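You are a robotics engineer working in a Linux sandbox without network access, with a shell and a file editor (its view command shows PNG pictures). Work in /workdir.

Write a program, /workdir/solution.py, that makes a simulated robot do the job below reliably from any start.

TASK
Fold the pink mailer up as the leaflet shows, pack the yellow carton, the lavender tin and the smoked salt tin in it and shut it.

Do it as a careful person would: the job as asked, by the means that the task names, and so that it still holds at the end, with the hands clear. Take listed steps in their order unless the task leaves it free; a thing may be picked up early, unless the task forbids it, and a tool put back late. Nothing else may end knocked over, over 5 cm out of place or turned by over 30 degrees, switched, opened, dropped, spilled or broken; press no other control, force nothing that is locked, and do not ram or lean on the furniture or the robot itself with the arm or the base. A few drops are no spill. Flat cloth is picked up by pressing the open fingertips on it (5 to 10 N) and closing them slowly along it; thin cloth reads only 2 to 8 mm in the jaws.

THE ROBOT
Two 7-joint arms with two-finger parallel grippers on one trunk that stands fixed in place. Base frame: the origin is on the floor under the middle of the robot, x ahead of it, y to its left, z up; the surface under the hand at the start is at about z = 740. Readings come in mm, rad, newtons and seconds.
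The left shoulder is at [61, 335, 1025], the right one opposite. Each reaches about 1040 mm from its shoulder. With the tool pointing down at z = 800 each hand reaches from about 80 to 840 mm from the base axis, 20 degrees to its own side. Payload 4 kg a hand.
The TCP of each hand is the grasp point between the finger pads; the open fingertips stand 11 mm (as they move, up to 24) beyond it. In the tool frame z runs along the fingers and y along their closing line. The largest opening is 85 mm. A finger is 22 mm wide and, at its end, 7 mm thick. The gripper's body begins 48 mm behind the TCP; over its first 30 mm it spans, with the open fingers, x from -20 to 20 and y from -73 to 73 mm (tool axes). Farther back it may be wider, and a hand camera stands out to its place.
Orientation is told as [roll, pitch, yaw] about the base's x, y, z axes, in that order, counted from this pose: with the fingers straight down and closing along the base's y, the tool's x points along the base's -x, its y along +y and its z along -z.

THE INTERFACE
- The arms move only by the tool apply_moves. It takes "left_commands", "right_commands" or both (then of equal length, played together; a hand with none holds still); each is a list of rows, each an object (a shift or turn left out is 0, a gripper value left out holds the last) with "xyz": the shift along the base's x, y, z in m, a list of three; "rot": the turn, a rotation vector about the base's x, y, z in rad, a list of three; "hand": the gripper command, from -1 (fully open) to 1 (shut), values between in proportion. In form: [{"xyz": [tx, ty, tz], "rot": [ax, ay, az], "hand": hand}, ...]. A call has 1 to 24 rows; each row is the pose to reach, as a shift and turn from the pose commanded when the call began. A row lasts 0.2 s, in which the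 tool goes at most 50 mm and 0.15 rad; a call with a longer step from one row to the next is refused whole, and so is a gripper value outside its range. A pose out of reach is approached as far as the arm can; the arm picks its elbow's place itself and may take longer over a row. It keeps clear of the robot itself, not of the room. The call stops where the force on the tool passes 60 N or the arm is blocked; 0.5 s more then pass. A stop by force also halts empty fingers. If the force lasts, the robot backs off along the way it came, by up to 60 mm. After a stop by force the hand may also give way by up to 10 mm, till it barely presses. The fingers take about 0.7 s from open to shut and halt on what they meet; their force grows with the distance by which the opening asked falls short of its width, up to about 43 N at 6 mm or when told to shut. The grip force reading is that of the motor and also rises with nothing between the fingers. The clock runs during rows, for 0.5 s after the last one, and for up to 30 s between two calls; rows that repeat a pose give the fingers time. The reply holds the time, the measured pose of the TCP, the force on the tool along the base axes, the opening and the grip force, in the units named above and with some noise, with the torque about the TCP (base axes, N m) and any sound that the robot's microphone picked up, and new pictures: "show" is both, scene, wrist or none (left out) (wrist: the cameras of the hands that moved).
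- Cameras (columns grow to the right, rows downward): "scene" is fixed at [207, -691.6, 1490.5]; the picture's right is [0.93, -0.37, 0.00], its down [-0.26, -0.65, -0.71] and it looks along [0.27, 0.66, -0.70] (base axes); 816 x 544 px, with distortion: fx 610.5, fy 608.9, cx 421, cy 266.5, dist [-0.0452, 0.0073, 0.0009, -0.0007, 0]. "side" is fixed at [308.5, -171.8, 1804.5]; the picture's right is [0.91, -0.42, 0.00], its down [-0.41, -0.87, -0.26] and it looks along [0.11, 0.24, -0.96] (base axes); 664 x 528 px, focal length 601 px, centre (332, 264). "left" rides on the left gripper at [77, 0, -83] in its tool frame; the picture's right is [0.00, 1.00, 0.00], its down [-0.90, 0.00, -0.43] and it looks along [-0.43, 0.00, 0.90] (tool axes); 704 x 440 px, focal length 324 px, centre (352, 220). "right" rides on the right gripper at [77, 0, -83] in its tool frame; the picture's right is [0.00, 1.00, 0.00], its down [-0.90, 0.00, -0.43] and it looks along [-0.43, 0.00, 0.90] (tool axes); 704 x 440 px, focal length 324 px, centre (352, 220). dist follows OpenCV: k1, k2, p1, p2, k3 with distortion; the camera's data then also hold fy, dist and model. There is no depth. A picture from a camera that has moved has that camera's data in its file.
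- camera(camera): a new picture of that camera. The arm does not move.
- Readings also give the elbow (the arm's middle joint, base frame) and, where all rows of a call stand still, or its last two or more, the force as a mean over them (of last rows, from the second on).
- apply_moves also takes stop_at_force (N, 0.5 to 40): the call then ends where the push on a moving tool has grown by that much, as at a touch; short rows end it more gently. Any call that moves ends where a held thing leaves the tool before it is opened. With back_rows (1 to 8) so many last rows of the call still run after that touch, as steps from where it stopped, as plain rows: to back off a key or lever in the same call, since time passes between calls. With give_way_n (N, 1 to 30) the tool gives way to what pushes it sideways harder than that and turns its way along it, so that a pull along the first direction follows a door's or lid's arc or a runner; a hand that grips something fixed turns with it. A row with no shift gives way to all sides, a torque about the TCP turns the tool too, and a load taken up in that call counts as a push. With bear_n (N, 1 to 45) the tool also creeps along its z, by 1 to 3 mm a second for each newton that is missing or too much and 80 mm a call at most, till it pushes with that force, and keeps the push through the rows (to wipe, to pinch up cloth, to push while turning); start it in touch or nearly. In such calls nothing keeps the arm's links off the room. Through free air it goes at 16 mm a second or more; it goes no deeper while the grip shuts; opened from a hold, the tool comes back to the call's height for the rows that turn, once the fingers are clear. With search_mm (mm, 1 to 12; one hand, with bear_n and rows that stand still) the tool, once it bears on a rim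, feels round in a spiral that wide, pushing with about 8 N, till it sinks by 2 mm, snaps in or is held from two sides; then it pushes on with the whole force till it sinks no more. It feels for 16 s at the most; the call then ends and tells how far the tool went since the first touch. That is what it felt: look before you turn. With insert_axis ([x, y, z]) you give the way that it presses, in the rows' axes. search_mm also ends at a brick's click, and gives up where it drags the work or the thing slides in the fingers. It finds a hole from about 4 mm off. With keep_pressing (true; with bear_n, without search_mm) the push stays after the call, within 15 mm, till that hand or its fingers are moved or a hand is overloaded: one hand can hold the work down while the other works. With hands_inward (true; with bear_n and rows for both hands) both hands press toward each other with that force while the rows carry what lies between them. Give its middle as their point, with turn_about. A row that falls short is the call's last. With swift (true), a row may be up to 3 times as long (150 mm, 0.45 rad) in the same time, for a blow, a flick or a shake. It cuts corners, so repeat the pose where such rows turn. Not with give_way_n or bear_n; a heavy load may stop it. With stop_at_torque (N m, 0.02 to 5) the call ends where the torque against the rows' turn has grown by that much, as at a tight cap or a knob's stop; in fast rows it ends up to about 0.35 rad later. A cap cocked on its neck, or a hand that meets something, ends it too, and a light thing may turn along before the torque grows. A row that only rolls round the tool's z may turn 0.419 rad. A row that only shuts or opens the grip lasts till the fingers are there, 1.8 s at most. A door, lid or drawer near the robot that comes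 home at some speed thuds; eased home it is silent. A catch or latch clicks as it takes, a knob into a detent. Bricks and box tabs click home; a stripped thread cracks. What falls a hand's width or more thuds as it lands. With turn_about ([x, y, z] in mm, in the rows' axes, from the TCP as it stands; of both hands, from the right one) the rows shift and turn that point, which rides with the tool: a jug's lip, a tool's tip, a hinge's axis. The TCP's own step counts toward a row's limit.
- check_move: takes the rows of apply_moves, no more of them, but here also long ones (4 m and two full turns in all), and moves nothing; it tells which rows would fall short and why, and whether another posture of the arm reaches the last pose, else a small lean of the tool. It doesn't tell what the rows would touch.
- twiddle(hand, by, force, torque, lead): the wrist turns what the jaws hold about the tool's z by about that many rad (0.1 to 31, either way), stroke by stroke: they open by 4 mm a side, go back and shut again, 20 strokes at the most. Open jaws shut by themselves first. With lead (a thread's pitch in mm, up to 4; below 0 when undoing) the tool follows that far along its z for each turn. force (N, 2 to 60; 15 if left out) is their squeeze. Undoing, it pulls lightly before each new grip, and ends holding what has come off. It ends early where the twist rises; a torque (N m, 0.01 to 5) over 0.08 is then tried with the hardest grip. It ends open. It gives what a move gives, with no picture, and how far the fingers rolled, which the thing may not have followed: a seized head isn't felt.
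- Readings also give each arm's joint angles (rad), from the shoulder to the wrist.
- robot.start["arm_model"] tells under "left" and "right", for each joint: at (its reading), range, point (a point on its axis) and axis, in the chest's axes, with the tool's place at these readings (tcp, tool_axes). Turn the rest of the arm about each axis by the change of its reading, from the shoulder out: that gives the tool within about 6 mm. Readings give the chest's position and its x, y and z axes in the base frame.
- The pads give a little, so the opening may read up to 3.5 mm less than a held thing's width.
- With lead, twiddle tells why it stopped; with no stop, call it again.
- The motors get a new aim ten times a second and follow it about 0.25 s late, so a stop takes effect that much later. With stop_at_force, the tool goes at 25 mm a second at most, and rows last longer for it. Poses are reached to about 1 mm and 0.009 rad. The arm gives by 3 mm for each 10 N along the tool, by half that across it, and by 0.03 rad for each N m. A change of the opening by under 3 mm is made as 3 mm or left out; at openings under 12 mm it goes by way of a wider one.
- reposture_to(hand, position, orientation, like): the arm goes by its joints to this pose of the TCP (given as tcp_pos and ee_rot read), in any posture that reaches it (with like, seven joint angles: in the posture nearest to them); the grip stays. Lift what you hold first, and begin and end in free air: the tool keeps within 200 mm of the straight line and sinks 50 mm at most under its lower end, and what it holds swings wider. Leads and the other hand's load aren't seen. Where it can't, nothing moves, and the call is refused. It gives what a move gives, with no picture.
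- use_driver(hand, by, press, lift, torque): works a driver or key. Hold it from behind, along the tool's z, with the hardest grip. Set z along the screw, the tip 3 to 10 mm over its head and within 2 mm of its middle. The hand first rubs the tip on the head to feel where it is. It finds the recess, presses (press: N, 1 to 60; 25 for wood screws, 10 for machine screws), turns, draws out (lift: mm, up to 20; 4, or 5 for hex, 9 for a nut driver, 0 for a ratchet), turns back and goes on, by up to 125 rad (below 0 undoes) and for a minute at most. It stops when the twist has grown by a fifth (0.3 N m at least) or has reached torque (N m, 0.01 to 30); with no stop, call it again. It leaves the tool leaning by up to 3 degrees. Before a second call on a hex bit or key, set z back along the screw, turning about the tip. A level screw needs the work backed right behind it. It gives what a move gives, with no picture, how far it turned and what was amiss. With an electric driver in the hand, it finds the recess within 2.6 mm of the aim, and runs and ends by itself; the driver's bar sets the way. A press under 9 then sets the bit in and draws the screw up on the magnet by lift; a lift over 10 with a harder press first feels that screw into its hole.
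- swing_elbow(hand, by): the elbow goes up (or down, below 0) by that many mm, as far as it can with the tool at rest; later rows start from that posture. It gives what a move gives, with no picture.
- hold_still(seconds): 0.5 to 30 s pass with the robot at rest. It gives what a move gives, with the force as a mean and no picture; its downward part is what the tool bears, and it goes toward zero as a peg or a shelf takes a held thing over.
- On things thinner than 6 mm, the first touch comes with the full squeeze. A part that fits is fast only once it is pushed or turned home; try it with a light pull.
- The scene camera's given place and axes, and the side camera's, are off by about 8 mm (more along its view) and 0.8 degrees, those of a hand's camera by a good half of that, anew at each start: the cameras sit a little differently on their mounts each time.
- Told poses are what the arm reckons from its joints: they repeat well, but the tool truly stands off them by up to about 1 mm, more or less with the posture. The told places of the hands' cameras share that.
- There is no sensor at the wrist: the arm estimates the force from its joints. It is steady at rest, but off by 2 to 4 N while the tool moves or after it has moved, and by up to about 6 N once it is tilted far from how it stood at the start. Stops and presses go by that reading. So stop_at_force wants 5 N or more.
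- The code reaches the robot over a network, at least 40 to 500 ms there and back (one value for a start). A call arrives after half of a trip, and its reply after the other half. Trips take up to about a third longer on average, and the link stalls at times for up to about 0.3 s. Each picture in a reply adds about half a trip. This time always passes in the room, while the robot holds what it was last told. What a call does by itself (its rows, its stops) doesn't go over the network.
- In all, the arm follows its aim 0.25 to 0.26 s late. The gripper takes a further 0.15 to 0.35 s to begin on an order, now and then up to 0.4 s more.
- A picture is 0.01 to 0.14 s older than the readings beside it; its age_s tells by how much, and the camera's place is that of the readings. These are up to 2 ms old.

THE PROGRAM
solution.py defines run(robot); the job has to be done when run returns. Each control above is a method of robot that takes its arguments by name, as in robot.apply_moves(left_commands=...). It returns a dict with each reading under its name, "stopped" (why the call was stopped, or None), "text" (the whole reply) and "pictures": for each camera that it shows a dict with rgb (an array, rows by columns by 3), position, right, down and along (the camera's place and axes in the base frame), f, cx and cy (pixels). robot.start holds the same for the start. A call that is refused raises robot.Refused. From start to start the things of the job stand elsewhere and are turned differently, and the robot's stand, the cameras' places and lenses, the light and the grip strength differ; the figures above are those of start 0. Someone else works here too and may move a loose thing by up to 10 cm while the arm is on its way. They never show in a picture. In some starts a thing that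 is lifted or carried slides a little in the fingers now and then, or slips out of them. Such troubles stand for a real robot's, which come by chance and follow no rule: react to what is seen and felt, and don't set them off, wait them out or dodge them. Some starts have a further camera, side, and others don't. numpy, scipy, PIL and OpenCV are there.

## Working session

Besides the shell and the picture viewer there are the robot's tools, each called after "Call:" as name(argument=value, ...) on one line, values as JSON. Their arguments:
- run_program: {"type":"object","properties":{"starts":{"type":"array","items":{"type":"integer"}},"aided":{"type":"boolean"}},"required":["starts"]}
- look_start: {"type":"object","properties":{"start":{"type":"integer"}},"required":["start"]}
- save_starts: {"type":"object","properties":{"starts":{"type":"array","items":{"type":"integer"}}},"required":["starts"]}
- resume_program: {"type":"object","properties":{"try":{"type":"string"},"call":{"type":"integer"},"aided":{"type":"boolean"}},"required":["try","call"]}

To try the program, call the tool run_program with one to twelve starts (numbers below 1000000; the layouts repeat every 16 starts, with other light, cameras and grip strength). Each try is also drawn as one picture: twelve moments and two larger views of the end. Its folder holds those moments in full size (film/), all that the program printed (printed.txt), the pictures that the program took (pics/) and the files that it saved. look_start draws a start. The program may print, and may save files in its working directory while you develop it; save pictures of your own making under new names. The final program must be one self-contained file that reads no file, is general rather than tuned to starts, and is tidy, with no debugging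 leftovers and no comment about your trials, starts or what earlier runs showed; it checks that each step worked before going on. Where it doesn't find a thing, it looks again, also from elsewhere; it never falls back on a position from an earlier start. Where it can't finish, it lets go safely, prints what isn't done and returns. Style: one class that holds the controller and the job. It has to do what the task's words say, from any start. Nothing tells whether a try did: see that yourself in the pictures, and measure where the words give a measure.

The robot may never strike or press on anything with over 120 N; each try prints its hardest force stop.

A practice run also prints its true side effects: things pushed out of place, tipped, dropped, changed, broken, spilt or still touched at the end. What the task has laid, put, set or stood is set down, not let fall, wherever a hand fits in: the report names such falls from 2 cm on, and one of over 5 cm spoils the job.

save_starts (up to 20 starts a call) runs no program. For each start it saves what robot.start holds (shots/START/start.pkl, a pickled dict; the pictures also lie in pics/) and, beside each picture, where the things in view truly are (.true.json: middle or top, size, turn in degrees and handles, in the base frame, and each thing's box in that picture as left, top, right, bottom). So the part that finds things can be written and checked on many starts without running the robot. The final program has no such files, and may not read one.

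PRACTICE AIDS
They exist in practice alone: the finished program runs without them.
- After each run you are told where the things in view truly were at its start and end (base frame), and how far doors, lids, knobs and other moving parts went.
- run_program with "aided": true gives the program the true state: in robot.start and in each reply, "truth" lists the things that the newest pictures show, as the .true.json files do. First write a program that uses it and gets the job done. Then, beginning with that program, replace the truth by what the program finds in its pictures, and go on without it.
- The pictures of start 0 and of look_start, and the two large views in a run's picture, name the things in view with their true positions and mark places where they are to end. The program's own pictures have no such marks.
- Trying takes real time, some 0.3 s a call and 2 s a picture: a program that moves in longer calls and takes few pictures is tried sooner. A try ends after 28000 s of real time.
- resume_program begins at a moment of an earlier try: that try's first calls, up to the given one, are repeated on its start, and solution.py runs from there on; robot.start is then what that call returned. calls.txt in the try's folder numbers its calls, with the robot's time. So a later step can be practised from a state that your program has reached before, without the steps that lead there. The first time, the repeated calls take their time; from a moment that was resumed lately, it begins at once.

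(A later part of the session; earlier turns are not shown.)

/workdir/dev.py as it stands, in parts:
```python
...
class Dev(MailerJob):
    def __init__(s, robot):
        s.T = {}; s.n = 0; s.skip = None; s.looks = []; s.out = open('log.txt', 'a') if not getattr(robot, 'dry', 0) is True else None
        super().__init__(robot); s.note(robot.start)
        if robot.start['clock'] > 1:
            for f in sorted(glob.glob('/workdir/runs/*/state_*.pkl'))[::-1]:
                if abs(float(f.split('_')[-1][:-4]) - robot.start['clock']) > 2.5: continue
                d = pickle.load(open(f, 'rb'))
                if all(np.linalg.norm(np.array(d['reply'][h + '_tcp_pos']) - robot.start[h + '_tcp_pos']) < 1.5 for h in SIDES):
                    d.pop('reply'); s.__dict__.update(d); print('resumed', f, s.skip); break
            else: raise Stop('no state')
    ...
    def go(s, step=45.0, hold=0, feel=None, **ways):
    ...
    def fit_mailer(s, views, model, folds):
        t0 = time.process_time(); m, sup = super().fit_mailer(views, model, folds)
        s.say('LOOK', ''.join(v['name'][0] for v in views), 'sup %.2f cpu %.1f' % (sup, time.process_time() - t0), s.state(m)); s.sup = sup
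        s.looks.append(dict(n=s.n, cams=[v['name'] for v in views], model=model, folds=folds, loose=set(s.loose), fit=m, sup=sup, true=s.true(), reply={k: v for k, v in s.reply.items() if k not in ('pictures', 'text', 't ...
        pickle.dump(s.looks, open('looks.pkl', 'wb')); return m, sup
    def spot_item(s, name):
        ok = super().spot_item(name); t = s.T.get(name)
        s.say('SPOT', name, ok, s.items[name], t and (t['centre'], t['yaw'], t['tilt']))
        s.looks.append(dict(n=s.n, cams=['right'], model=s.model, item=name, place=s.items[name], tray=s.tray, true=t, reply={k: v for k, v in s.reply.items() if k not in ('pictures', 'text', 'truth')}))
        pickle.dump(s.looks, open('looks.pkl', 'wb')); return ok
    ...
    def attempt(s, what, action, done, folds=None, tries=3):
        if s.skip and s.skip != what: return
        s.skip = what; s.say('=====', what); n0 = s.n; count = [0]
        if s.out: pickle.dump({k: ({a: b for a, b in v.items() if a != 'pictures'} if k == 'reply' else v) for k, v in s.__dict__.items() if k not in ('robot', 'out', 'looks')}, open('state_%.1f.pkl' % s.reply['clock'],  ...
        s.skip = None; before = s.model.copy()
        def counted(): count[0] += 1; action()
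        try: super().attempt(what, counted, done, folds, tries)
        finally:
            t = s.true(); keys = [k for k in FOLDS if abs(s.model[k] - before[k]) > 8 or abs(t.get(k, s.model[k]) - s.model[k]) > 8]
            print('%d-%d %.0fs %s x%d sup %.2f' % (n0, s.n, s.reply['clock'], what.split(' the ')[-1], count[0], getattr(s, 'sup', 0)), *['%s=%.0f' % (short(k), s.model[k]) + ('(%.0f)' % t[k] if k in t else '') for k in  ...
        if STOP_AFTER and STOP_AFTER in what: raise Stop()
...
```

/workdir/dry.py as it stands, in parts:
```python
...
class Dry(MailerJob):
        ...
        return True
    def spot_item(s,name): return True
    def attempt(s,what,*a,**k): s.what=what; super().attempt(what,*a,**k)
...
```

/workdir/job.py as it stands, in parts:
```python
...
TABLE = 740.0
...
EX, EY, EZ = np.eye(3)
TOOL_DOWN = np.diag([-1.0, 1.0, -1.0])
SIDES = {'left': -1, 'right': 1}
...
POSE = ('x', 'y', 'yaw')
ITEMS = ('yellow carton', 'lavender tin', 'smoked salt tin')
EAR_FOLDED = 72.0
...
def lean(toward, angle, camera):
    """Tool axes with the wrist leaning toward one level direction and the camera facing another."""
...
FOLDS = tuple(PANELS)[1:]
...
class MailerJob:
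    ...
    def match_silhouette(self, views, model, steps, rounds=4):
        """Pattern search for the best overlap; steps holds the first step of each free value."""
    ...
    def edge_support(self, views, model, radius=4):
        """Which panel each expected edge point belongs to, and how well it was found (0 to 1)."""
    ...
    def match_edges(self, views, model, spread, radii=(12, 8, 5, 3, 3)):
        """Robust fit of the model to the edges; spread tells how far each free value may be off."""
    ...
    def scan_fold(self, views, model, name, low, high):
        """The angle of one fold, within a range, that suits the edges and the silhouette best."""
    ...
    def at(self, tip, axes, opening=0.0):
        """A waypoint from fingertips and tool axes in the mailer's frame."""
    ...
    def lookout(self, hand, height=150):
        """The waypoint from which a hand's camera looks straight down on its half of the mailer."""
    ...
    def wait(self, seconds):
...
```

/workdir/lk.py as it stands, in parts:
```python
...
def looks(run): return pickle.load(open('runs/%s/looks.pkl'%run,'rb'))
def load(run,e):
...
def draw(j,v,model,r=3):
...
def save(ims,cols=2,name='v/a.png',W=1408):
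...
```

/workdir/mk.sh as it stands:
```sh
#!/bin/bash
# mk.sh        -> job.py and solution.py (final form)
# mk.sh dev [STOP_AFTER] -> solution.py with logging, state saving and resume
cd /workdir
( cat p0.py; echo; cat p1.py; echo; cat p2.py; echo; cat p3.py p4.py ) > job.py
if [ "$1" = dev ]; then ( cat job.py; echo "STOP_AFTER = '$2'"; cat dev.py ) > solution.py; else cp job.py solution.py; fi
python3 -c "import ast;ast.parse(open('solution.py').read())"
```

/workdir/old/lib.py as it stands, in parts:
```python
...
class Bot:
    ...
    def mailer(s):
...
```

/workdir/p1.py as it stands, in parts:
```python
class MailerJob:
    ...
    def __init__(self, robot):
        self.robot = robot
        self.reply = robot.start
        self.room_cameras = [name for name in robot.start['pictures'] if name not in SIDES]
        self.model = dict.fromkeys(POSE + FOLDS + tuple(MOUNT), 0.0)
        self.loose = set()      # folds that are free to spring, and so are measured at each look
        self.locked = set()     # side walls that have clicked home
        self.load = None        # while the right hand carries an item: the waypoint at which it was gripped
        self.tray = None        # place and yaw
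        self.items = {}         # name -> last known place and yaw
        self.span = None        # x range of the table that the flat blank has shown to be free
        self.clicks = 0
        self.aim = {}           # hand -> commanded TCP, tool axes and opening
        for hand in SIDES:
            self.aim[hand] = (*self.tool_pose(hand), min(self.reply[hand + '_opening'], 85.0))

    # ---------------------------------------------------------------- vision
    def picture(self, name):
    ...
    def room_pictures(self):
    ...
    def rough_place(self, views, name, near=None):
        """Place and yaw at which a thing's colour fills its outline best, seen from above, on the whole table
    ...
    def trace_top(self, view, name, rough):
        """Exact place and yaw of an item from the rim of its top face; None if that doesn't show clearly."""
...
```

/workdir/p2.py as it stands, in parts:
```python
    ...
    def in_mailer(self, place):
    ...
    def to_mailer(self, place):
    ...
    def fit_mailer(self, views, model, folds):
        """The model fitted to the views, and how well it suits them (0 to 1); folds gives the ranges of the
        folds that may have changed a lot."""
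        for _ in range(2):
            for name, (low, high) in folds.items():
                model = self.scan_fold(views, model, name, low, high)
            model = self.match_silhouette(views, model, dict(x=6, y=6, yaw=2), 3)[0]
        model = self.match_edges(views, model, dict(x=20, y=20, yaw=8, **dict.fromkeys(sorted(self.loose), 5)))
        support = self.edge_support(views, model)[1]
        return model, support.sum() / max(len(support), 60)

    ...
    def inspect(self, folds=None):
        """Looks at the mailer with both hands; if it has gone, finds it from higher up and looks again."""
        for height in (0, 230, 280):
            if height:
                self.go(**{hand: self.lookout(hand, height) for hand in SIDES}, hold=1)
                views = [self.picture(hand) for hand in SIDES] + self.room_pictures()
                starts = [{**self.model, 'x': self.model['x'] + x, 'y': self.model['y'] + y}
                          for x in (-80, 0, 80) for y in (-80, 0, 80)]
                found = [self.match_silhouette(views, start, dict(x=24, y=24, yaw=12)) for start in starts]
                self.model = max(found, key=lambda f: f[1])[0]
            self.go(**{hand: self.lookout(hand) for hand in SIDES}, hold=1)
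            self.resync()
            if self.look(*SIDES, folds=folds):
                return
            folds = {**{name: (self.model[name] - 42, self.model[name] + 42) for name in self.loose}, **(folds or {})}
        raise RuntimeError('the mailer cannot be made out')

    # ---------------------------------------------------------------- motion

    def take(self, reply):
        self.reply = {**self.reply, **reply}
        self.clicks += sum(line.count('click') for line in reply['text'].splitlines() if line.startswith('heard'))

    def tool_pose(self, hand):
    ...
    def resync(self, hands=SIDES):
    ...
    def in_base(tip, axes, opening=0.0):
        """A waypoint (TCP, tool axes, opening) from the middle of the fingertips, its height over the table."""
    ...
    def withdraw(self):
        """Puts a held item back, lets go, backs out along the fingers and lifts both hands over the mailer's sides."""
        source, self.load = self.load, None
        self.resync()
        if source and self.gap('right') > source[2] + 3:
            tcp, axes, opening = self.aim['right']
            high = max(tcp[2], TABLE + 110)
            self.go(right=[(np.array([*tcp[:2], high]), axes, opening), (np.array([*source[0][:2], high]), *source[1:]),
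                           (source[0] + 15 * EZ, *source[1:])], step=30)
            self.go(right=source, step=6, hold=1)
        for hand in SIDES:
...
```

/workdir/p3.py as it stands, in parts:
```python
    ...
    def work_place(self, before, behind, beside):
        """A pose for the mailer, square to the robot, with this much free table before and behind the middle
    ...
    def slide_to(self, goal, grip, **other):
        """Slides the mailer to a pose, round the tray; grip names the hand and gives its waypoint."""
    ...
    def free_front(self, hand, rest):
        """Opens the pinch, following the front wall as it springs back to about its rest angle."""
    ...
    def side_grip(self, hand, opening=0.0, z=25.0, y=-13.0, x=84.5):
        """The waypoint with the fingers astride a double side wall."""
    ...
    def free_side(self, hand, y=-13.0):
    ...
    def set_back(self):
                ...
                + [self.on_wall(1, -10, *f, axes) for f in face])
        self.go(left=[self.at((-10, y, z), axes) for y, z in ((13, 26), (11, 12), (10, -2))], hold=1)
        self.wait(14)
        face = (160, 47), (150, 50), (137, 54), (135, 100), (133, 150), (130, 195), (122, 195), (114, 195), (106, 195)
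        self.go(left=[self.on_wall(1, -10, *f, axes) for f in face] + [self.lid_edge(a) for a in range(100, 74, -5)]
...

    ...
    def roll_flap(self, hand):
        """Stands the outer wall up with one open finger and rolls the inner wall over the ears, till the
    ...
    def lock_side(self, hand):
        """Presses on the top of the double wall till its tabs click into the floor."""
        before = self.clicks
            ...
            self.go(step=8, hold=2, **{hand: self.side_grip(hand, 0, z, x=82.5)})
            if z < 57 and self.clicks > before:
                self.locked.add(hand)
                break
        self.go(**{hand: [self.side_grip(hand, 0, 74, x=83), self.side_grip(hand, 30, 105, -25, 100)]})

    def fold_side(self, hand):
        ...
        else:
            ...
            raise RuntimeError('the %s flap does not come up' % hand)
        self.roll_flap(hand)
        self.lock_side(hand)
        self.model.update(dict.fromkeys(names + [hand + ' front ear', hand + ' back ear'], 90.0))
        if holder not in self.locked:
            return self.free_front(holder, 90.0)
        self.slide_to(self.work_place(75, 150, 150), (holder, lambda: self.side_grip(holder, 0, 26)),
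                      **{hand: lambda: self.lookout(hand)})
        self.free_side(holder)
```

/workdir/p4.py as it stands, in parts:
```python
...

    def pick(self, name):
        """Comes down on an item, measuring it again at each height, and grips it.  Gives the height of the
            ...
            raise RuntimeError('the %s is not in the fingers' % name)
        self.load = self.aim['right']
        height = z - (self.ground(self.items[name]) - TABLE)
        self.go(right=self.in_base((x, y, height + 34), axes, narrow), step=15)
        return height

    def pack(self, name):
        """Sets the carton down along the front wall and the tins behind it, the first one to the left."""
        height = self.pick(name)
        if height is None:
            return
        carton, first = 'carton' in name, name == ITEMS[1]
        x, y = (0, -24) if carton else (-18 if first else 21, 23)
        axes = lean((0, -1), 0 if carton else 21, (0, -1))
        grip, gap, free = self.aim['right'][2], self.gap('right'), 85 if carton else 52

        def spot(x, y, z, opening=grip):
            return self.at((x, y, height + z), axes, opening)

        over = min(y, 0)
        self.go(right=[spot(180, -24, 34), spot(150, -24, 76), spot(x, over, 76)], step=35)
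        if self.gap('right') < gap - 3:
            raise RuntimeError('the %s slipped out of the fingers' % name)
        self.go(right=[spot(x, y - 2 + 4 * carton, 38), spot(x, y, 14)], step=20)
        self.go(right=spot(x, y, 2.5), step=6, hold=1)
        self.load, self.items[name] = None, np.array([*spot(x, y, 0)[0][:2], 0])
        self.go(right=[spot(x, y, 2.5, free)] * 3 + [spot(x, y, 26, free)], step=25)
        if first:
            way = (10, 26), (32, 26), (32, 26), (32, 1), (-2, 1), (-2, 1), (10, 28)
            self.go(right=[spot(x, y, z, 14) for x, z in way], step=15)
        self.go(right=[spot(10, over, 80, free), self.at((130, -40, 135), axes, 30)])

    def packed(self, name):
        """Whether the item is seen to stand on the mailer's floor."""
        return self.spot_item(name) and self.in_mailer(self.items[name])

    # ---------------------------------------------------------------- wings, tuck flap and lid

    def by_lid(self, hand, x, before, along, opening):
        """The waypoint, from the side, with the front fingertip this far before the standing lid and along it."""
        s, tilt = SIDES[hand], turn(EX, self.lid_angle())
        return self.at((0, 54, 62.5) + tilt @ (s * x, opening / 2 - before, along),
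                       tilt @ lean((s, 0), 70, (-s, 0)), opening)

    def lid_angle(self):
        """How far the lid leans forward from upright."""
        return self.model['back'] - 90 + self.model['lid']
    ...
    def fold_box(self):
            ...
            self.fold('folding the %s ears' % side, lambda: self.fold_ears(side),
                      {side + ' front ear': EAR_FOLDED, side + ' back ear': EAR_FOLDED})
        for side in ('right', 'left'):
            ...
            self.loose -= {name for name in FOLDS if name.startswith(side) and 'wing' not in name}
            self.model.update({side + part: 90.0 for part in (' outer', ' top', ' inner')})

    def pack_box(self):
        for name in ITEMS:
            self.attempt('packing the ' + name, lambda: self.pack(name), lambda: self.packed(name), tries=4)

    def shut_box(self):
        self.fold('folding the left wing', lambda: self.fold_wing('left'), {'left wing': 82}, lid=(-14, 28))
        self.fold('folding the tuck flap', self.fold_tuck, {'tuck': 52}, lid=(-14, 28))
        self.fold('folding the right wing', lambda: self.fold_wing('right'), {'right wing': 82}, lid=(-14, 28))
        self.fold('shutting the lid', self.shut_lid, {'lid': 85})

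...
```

View /workdir/v/a.png

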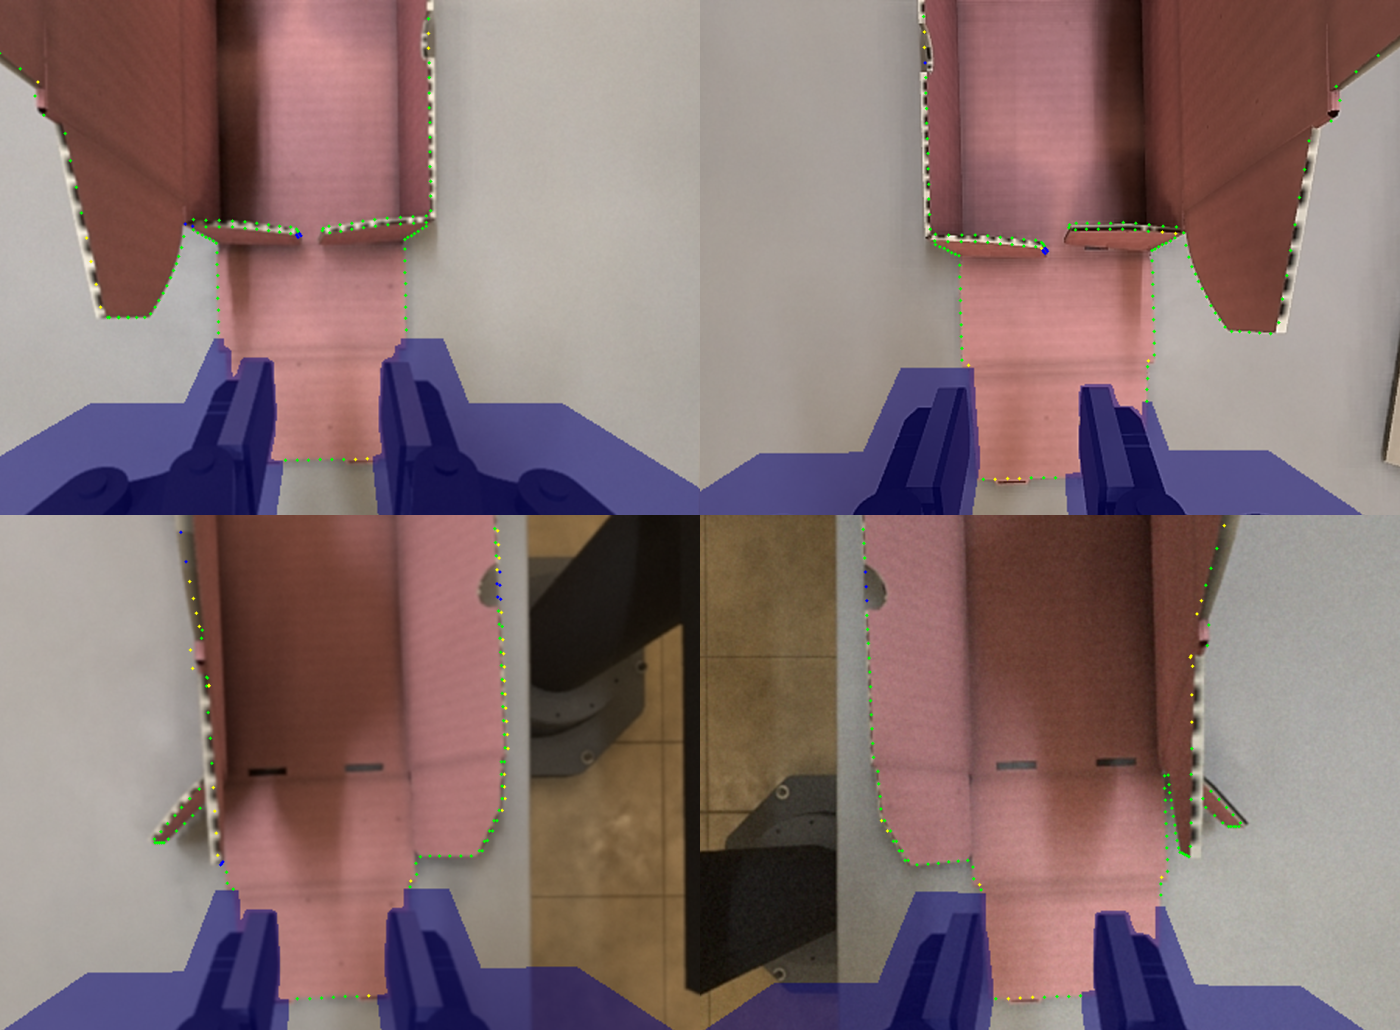

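```bash
cd /workdir; python3 - <<'E'
s=open('p2.py').read()
a=s.index("        for _ in range(2):\n            for name, (low, high)"); b=s.index("        support = self.edge_support(views, model)[1]")
s=s[:a]+'''        for rough in (True, False, False) if folds else (True,):
            for name in sorted(folds, key=FOLDS.index):
                model = self.scan_fold(views, model, name, *folds[name])
            if rough:
                model = self.match_silhouette(views, model, dict(x=6, y=6, yaw=2), 3)[0]
            model = self.match_edges(views, model, dict(x=20, y=20, yaw=8, **dict.fromkeys(sorted(self.loose), 5)))
'''+s[b:]
open('p2.py','w').write(s)
s=open('p4.py').read()
s=s.replace("""{side + ' front ear': EAR_FOLDED, side + ' back ear': EAR_FOLDED})""","""{side + ' front ear': EAR_FOLDED, side + ' back ear': EAR_FOLDED}, front=(70, 105), back=(70, 105))""")
open('p4.py','w').write(s)
E
./mk.sh dev; cat > ev.py <<'E'
from lk import *
import sys
rng=np.random.default_rng(0); noise=float(sys.argv[1]); bad=0; N=0; errs=[]
for run in sys.argv[2:]:
    for e in looks(run):
        if 'fit' not in e or not e['true']: continue
        j,vs=load(run,e); f=dict(e['folds']); m=dict(e['model'])
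        if any('ear' in k and f[k][1]>50 for k in f): f.update(front=(70,105),back=(70,105))
        m['x']+=rng.normal()*noise; m['y']+=rng.normal()*noise; m['yaw']+=rng.normal()*noise/3; j.loose|=set(f)
        fit,sup=j.fit_mailer(vs,m,f); t=e['true']; N+=1; errs.append([fit[k]-t[k] for k in POSE])
        d={k:(round(fit[k]),round(t[k])) for k in t if (k in POSE or k in f) and abs(fit[k]-t[k])>(2.5 if k in POSE else 5)}
        if d or sup<.7: print(run,e['n'],''.join(c[0] for c in e['cams']),'%.2f'%sup,d)
print(N,np.mean(errs,0),np.std(errs,0))
E
python3 ev.py 0 045_start15 045_start2 045_start4 045_start9 & python3 ev.py 6 045_start15 045_start2 045_start4 045_start9 > v/ev.txt; wait; echo; cat v/ev.txt
```

```text
045_start15 92 l 0.61 {}
045_start15 113 r 0.94 {'right outer': (41, 12)}
045_start15 137 l 0.96 {'left outer': (41, 11)}
045_start2 105 r 0.93 {'right outer': (41, 11)}
045_start2 129 l 0.96 {'left outer': (40, 11)}
045_start4 117 r 0.95 {'right outer': (41, 11)}
045_start4 138 r 0.58 {}
045_start4 162 l 0.97 {'left outer': (41, 11)}
045_start9 77 lr 0.17 {'x': (374, 344), 'y': (240, 229), 'yaw': (-79, -76), 'back': (88, 77), 'left back ear': (-15, 0), 'right back ear': (-50, 0)}
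92 [ 0.2 -0.1  0. ] [3.2 1.3 0.4]

045_start15 92 l 0.61 {}
045_start15 113 r 0.94 {'right outer': (41, 12)}
045_start15 137 l 0.96 {'left outer': (41, 11)}
045_start2 105 r 0.93 {'right outer': (41, 11)}
045_start2 129 l 0.96 {'left outer': (40, 11)}
045_start4 117 r 0.95 {'right outer': (41, 11)}
045_start4 138 r 0.58 {}
045_start4 162 l 0.97 {'left outer': (41, 11)}
045_start9 77 lr 0.17 {'x': (378, 344), 'y': (241, 229), 'yaw': (-79, -76), 'back': (90, 77), 'left back ear': (-12, 0), 'right back ear': (-44, 0)}
92 [ 0.3 -0.1  0. ] [3.6 1.3 0.4]
```

```bash
cd /workdir; python3 - <<'E'
from lk import *
e=[e for e in looks('045_start4') if e['n']==117][0]; j,vs=load('045_start4',e); print({k:v for k,v in e['true'].items() if 'right' in k})
save([draw(j,vs[0],m)[:800,250:1200] for m in (e['fit'],{**e['fit'],**{k:v for k,v in e['true'].items() if 'right' in k}})],2,W=1200)
E
```

```text
{'right front ear': 86.7, 'right back ear': 95.9, 'right outer': 11.3, 'right top': 1.3, 'right inner': 1.4, 'right wing': 0.2}
```

View /workdir/v/a.png

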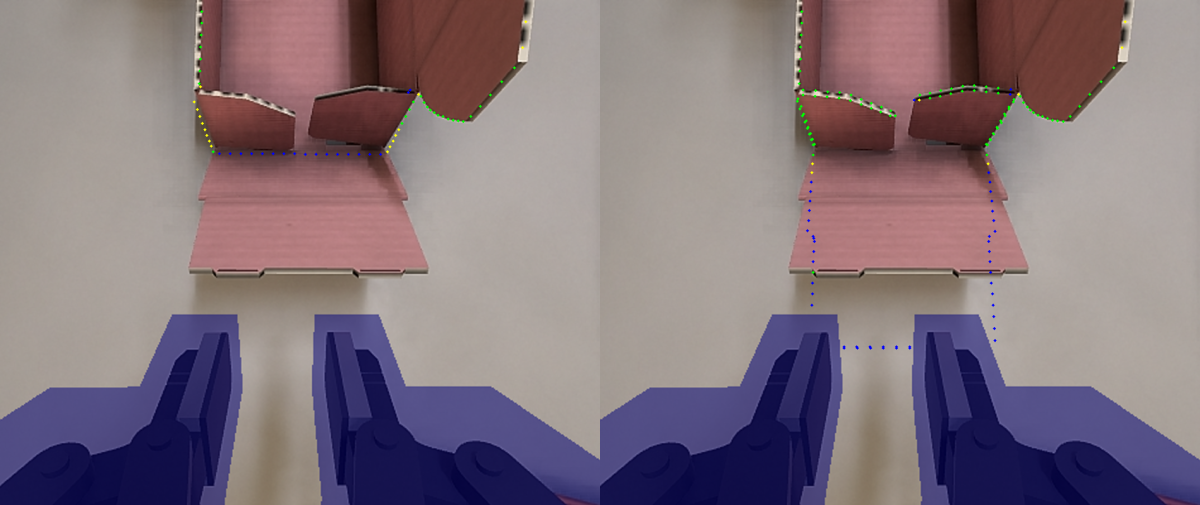

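```bash
cd /workdir; python3 - <<'E'
s=open('p3.py').read()
s=s.replace('''        self.go(left=[self.at((-10, y, z), axes) for y, z in ((13, 26), (11, 12), (10, -2))], hold=1)
        self.wait(14)
''','''        self.go(left=[self.at((-10, y, z), axes) for y, z in ((8, 30), (3, 19), (1, 8))], hold=1)
        self.wait(5)
        self.go(left=self.at((-10, 4, 1), axes))
        self.wait(10)
''')
s=s.replace('''        self.roll_flap(hand)
        self.lock_side(hand)
        self.model.update(dict.fromkeys(names + [hand + ' front ear', hand + ' back ear'], 90.0))
        if holder not in self.locked:
            return self.free_front(holder, 90.0)
        self.slide_to(self.work_place(75, 150, 150), (holder, lambda: self.side_grip(holder, 0, 26)),
                      **{hand: lambda: self.lookout(hand)})
        self.free_side(holder)
''','''        self.roll_flap(hand)
        self.model.update(dict.fromkeys(names, 54.0))
        if self.lock_side(hand):
            self.locked.add(hand)
            self.model.update(dict.fromkeys(names + [hand + ' front ear', hand + ' back ear'], 90.0))
        if holder not in self.locked:
            return self.free_front(holder, 90.0)
        if hand in self.locked:
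            self.slide_to(self.work_place(75, 150, 150), (holder, lambda: self.side_grip(holder, 0, 26)),
                          **{hand: lambda: self.lookout(hand)})
        self.free_side(holder)
''')
s=s.replace('''        """Presses on the top of the double wall till its tabs click into the floor."""''','''        """Presses on the top of the double wall; True once its tabs are heard to click into the floor."""''')
s=s.replace('''            if z < 57 and self.clicks > before:
                self.locked.add(hand)
                break
        self.go(**{hand: [self.side_grip(hand, 0, 74, x=83), self.side_grip(hand, 30, 105, -25, 100)]})
''','''            if z < 57 and self.clicks > before:
                break
        self.go(**{hand: [self.side_grip(hand, 0, 74, x=83), self.side_grip(hand, 30, 105, -25, 100)]})
        return self.clicks > before
''')
open('p3.py','w').write(s)
s=open('dev.py').read()
s=s.replace("model=model, folds=folds, loose=set(s.loose), fit=m,","model=dict(model), folds=folds, loose=set(s.loose), fit=dict(m),").replace("cams=['right'], model=s.model,","cams=[hand], model=dict(s.model),").replace("def spot_item(s, name):\n        ok = super().spot_item(name)","def spot_item(s, name, hand='right'):\n        ok = super().spot_item(name, hand)")
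open('dev.py','w').write(s)
s=open('dry.py').read(); s=s.replace("def spot_item(s,name)","def spot_item(s,name,hand=0)"); open('dry.py','w').write(s)
E
grep "LOOK" runs/045_start2/log.txt | tail -9 | cut -c1-200; grep -h "click" runs/045*/log.txt; sed -n '/===== shutting/,$p' runs/045_start2/log.txt | sed 's/  */ /g; s/\[ /[/g' | cut -c1-150
```

```text
[187 381s] LOOK lr sup 0.94 cpu 0.0 x=425 y=229 yaw=-90 front=89 back=90 lfe=90 lbe=90 lo=90 lt=90 li=90(87) rfe=90 rbe=90 ro=90 rt=90(85) ri=90(94)
[204 406s] LOOK lr sup 0.94 cpu 0.0 x=424 y=226 yaw=-89 front=89 back=90 lfe=90 lbe=90 lo=90 lt=90 li=90(87) rfe=90 rbe=90 ro=90 rt=90(85) ri=90(94)
[208 413s] LOOK l sup 0.94 cpu 0.0 x=423 y=225 yaw=-89 front=90 back=90 lfe=90 lbe=90 lo=90 lt=90 li=90(87) rfe=90 rbe=90 ro=90 rt=90(86) ri=90(95)
[215 429s] LOOK lr sup 0.92 cpu 0.3 x=423 y=225 yaw=-89 front=91 back=89 lid=-1 lfe=90 lbe=90 lo=90 lt=90 li=90(87) lw=89 rfe=90 rbe=90 ro=90 rt=90(86) ri=90(94)
[224 452s] LOOK lr sup 0.93 cpu 0.2 x=421 y=225 yaw=-89 front=91 back=89 lid=1 tuck=65 lfe=90 lbe=90 lo=90 lt=90 li=90(87) lw=89 rfe=90 rbe=90 ro=90 rt=90(86) ri=90(94)
[228 461s] LOOK r sup 0.93 cpu 0.0 x=421 y=225 yaw=-89 front=91 back=89 lid=2 tuck=65 lfe=90 lbe=90 lo=90 lt=90 li=90(87) lw=89 rfe=90 rbe=90 ro=90 rt=90(86) ri=90(94)
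[235 480s] LOOK lr sup 0.92 cpu 0.3 x=420 y=225 yaw=-90 front=91 back=90 lid=-3 tuck=66 lfe=90 lbe=90 lo=90 lt=90 li=90(87) lw=88 rfe=90 rbe=90 ro=90 rt=90(86) ri=90(94) rw=90
[239 489s] LOOK r sup 0.92 cpu 0.0 x=420 y=225 yaw=-89 front=91 back=91 lid=-4 tuck=66 lfe=90 lbe=90 lo=90 lt=90 li=90(87) lw=88 rfe=90 rbe=90 ro=90 rt=90(86) ri=90(94) rw=89
[250 512s] LOOK lr sup 0.97 cpu 0.2 x=420 y=225 yaw=-90 front=93(89) back=90 lid=87(91) tuck=90 lfe=90 lbe=90 lo=90 lt=90 li=90(87) lw=88 rfe=90 rbe=90 ro=90 rt=90(86) ri=90(94) rw=89
[122 270s] heard: click, click
[146 317s] heard: click, click
[114 261s] heard: click, click
[138 308s] heard: click, click
[147 341s] heard: click, click
[171 390s] heard: click, click
[235 480s] ===== shutting the lid
[237 487s] go L [-93. 0.6 69. ] F[0.2 0.5 0.8] o56.8 R [149.3 -15.4 149.5] F[0.5 -0. -1.1] o29.7
[238 489s] go L [-92.9 0.9 61.6] F[0.4 -2.3 24.1] o57.3 R [149.5 -15.8 149.6] F[1. -0.1 -0.8] o29.7
[239 489s] LOOK r sup 0.92 cpu 0.0 x=420 y=225 yaw=-89 front=91 back=91 lid=-4 tuck=66 lfe=90 lbe=90 lo=90 lt=90 li=90(87) lw=88 rfe=90 rbe=90 ro=90 r
[240 492s] go L [-92.8 2.4 61.6] F[0.2 -2.3 24.2] o57.3 R [35.5 30.3 224.2] F[1. 1.2 -0.3] o85.1
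[241 495s] go L [-93. 2.7 61.5] F[0.2 -1.7 24. ] o57.3 R [35.2 -41.2 106.3] F[0.8 3.2 2. ] o85.1
[242 498s] go L [-93.2 2.4 61.4] F[-0.3 -2.1 23.5] o57.3 R [35.6 -14.3 105.3] F[0.5 5. 2.9] o36.3
[243 499s] go L [-93.2 2.4 61.4] F[-0.3 -2. 23.4] o57.3 R [35.2 -28.3 72.2] F[-0.3 -0.8 1.8] o36.1
[244 501s] go L [-93.3 2.5 61.3] F[-0.6 -1.9 23.2] o57.3 R [35.5 -41.3 76.4] F[1.5 3.8 1.6] o58.4
[245 503s] go L [-93.2 2.4 61.3] F[-0.5 -1.9 23.1] o57.3 R [35.3 -40.1 59.9] F[3. 2.8 9.7] o59.1
[246 505s] go L [-93.2 2.4 61.3] F[-0.3 -1.9 23.1] o57.3 R [34.6 -43.6 153.2] F[-0.7 2.8 -2.8] o58.0
[247 509s] go L [-199.8 -24.3 149.6] F[1.8 -0.6 -0.5] o29.9 R [34.5 -43.1 153. ] F[-0.2 2.6 -2.9] o58.0
[248 512s] go L [-149.5 -12.8 149.7] F[-0.9 -0.6 0. ] o29.9 R [149.7 -15.9 148.8] F[1. 1.2 -0.6] o29.9
[250 512s] LOOK lr sup 0.97 cpu 0.2 x=420 y=225 yaw=-90 front=93(89) back=90 lid=87(91) tuck=90 lfe=90 lbe=90 lo=90 lt=90 li=90(87) lw=88 rfe=90 rbe=9
```

```bash
cd /workdir; python3 - <<'E'
s=open('p4.py').read()
a=s.index("    def spot_item("); b=s.index("    def pick(")
s=s[:a]+'''    def spot_item(self, name, hand='right'):
        """Measures an item in a new picture of a hand's camera; False if it doesn't show clearly."""
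        view = self.picture(hand)
        rough = self.rough_place([view], name, self.items[name])
        if rough is None:
            return False
        place = self.trace_top(view, name, rough)
        self.items[name] = rough if place is None else place
        return place is not None

    def search_item(self, name):
        """Looks for an item from higher up, round its last place and the tray, and with the room's cameras."""
        for x, y in (self.items[name][:2], self.tray[:2], (450, 100), (450, -300)):
            self.go(right=self.in_base((np.clip(x, 350, 600), y - 100, 250), lean((0, -1), 25, (0, 1)), 62), hold=1)
            views = [self.picture(hand) for hand in SIDES]
            for looks in (views, views[1:], self.room_pictures()):
                place = self.rough_place(looks, name, np.array([x, y]))
                if place is not None:
                    self.items[name] = place
                    return
        raise RuntimeError('the %s was not found' % name)

'''+s[b:]
s=s.replace("        self.load = self.aim['right']\n","        self.load = name, self.aim['right']\n")
s=s.replace("(x, y, height + 34), axes, narrow), step=15)","(x, y, height + 38), axes, narrow), step=15)")
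a=s.index("    def pack(self, name):"); b=s.index("    # ---------------------------------------------------------------- wings")
s=s[:a]+'''    def pack(self, name):
        """Sets the carton down along the front wall, or a tin in the free room behind it."""
        height = self.pick(name)
        if height is None:
            return
        carton = 'carton' in name
        second = name == ITEMS[2] and self.to_mailer(self.items[ITEMS[1]])[0] < 0
        x, y, lane, free = (0, -24, -24, 85) if carton else (19 if second else -19, 23, 19, 52)
        axes, grip, gap = lean((0, -1), 0 if carton else 21, (0, -1)), self.aim['right'][2], self.gap('right')

        def spot(x, y, z, opening=grip):
            return self.at((x, y, height + z), axes, opening)

        self.go(right=[spot(185, -24, 38), spot(135, lane, 75), spot(x, lane, 75)], step=35)
        if self.gap('right') < gap - 3:
            raise RuntimeError('the %s slipped out of the fingers' % name)
        self.go(right=[spot(x, y - 2 + 4 * carton, 38), spot(x, y, 14)], step=20)
        self.go(right=spot(x, y, 2.5), step=6, hold=1)
        self.load, self.items[name] = None, np.array([*spot(x, y, 0)[0][:2], 0])
        self.go(right=[spot(x, y, 2.5, free)] * 3 + [spot(x, y, 26, free)], step=25)
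        self.go(right=[spot(x, min(y, 0), 80, free), self.at((130, -40, 135), axes, 30)])

    def packed(self, name):
        """Whether an item is seen to lie in the mailer."""
        if not self.spot_item(name, 'left' if self.to_mailer(self.items[name])[0] < -10 else 'right'):
            self.search_item(name)
        return self.in_mailer(self.items[name])

    def tin_is_aside(self):
        return self.packed(ITEMS[1]) and abs(self.to_mailer(self.items[ITEMS[1]])[0]) > 40

    def push_tin_aside(self):
        """Pushes the first tin toward the nearer side wall, to make room for the second."""
        x, y = self.to_mailer(self.items[ITEMS[1]])
        if abs(x) > 40:
            return
        s, y, axes = np.sign(x), np.clip(y, 0, 25), lean((0, -1), 21, (0, -1))
        start, end = x - 42 * s, 11 * s
        self.go(right=[self.at(p, axes) for p in ((130, -40, 135), (start, 0, 92), (start, y, 38))])
        self.go(right=self.at((start, y, 13), axes), step=10, feel=12)
        self.go(right=self.at((end, y, 13), axes), step=12, hold=1)
        self.go(right=[self.at(p, axes) for p in ((0, y, 38), (10, 0, 92), (130, -40, 135))])

'''+s[b:]
s=s.replace('''lambda: self.packed(name), tries=4)
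''','''lambda: self.packed(name), tries=4)
            if name == ITEMS[1]:
                self.attempt('making room for the second tin', self.push_tin_aside, self.tin_is_aside)
''')
s=s.replace('''            self.model.update({side + part: 90.0 for part in (' outer', ' top', ' inner')})
''','''            self.model.update({side + part: 90.0 for part in (' outer', ' top', ' inner')})
        self.loose.clear()
        self.model.update(front=90.0, back=90.0)
''')
s=s.replace("self.shut_lid, {'lid': 85})","self.shut_lid, {'lid': 84})")
open('p4.py','w').write(s)
s=open('p2.py').read()
a=s.index("        source, self.load = self.load, None"); b=s.index("        for hand in SIDES:\n            self.resync()\n            tcp, axes, opening = self.aim[hand]")
s=s[:a]+'''        self.resync()
        if self.load:
            (name, source), self.load = self.load, None
            tcp, axes, opening = self.aim['right']
            high = max(tcp[2], TABLE + 110)
            if self.gap('right') < opening + 3:
                self.items[name] = np.array([*tcp[:2], 0])
            else:
                self.go(right=[(np.array([*tcp[:2], high]), axes, opening), (np.array([*source[0][:2], high]), *source[1:]),
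                               (source[0] + 15 * EZ, *source[1:])], step=30)
                self.go(right=source, step=6, hold=1)
'''+s[b:]
open('p2.py','w').write(s)
s=open('p1.py').read()
s=s.replace("# while the right hand carries an item: the waypoint at which it was gripped","# the item in the right hand, with the waypoint at which it was gripped")
open('p1.py','w').write(s)
s=open('dry.py').read()
s=s.replace("    def spot_item(s,name,hand=0): return True","    def spot_item(s,name,hand=0):\n        if 'room' in s.what: s.items[name]=np.array([*s.at((-47,23,0),TOOL_DOWN)[0][:2],0])\n        return True")
open('dry.py','w').write(s)
s=open('dev.py').read()
s=s.replace("        if s.skip and s.skip != what: return\n","        if s.skip and s.skip != what: return\n        if s.skip: s.loose, s.model = s.saved\n")
s=s.replace("s.__dict__.update(d);","s.__dict__.update(d); s.saved = set(s.loose), dict(s.model);")
open('dev.py','w').write(s)
E
./mk.sh dev; python3 dry.py 15 all | grep -i "tin\|carton\|time"
```

```text
   time 515
```

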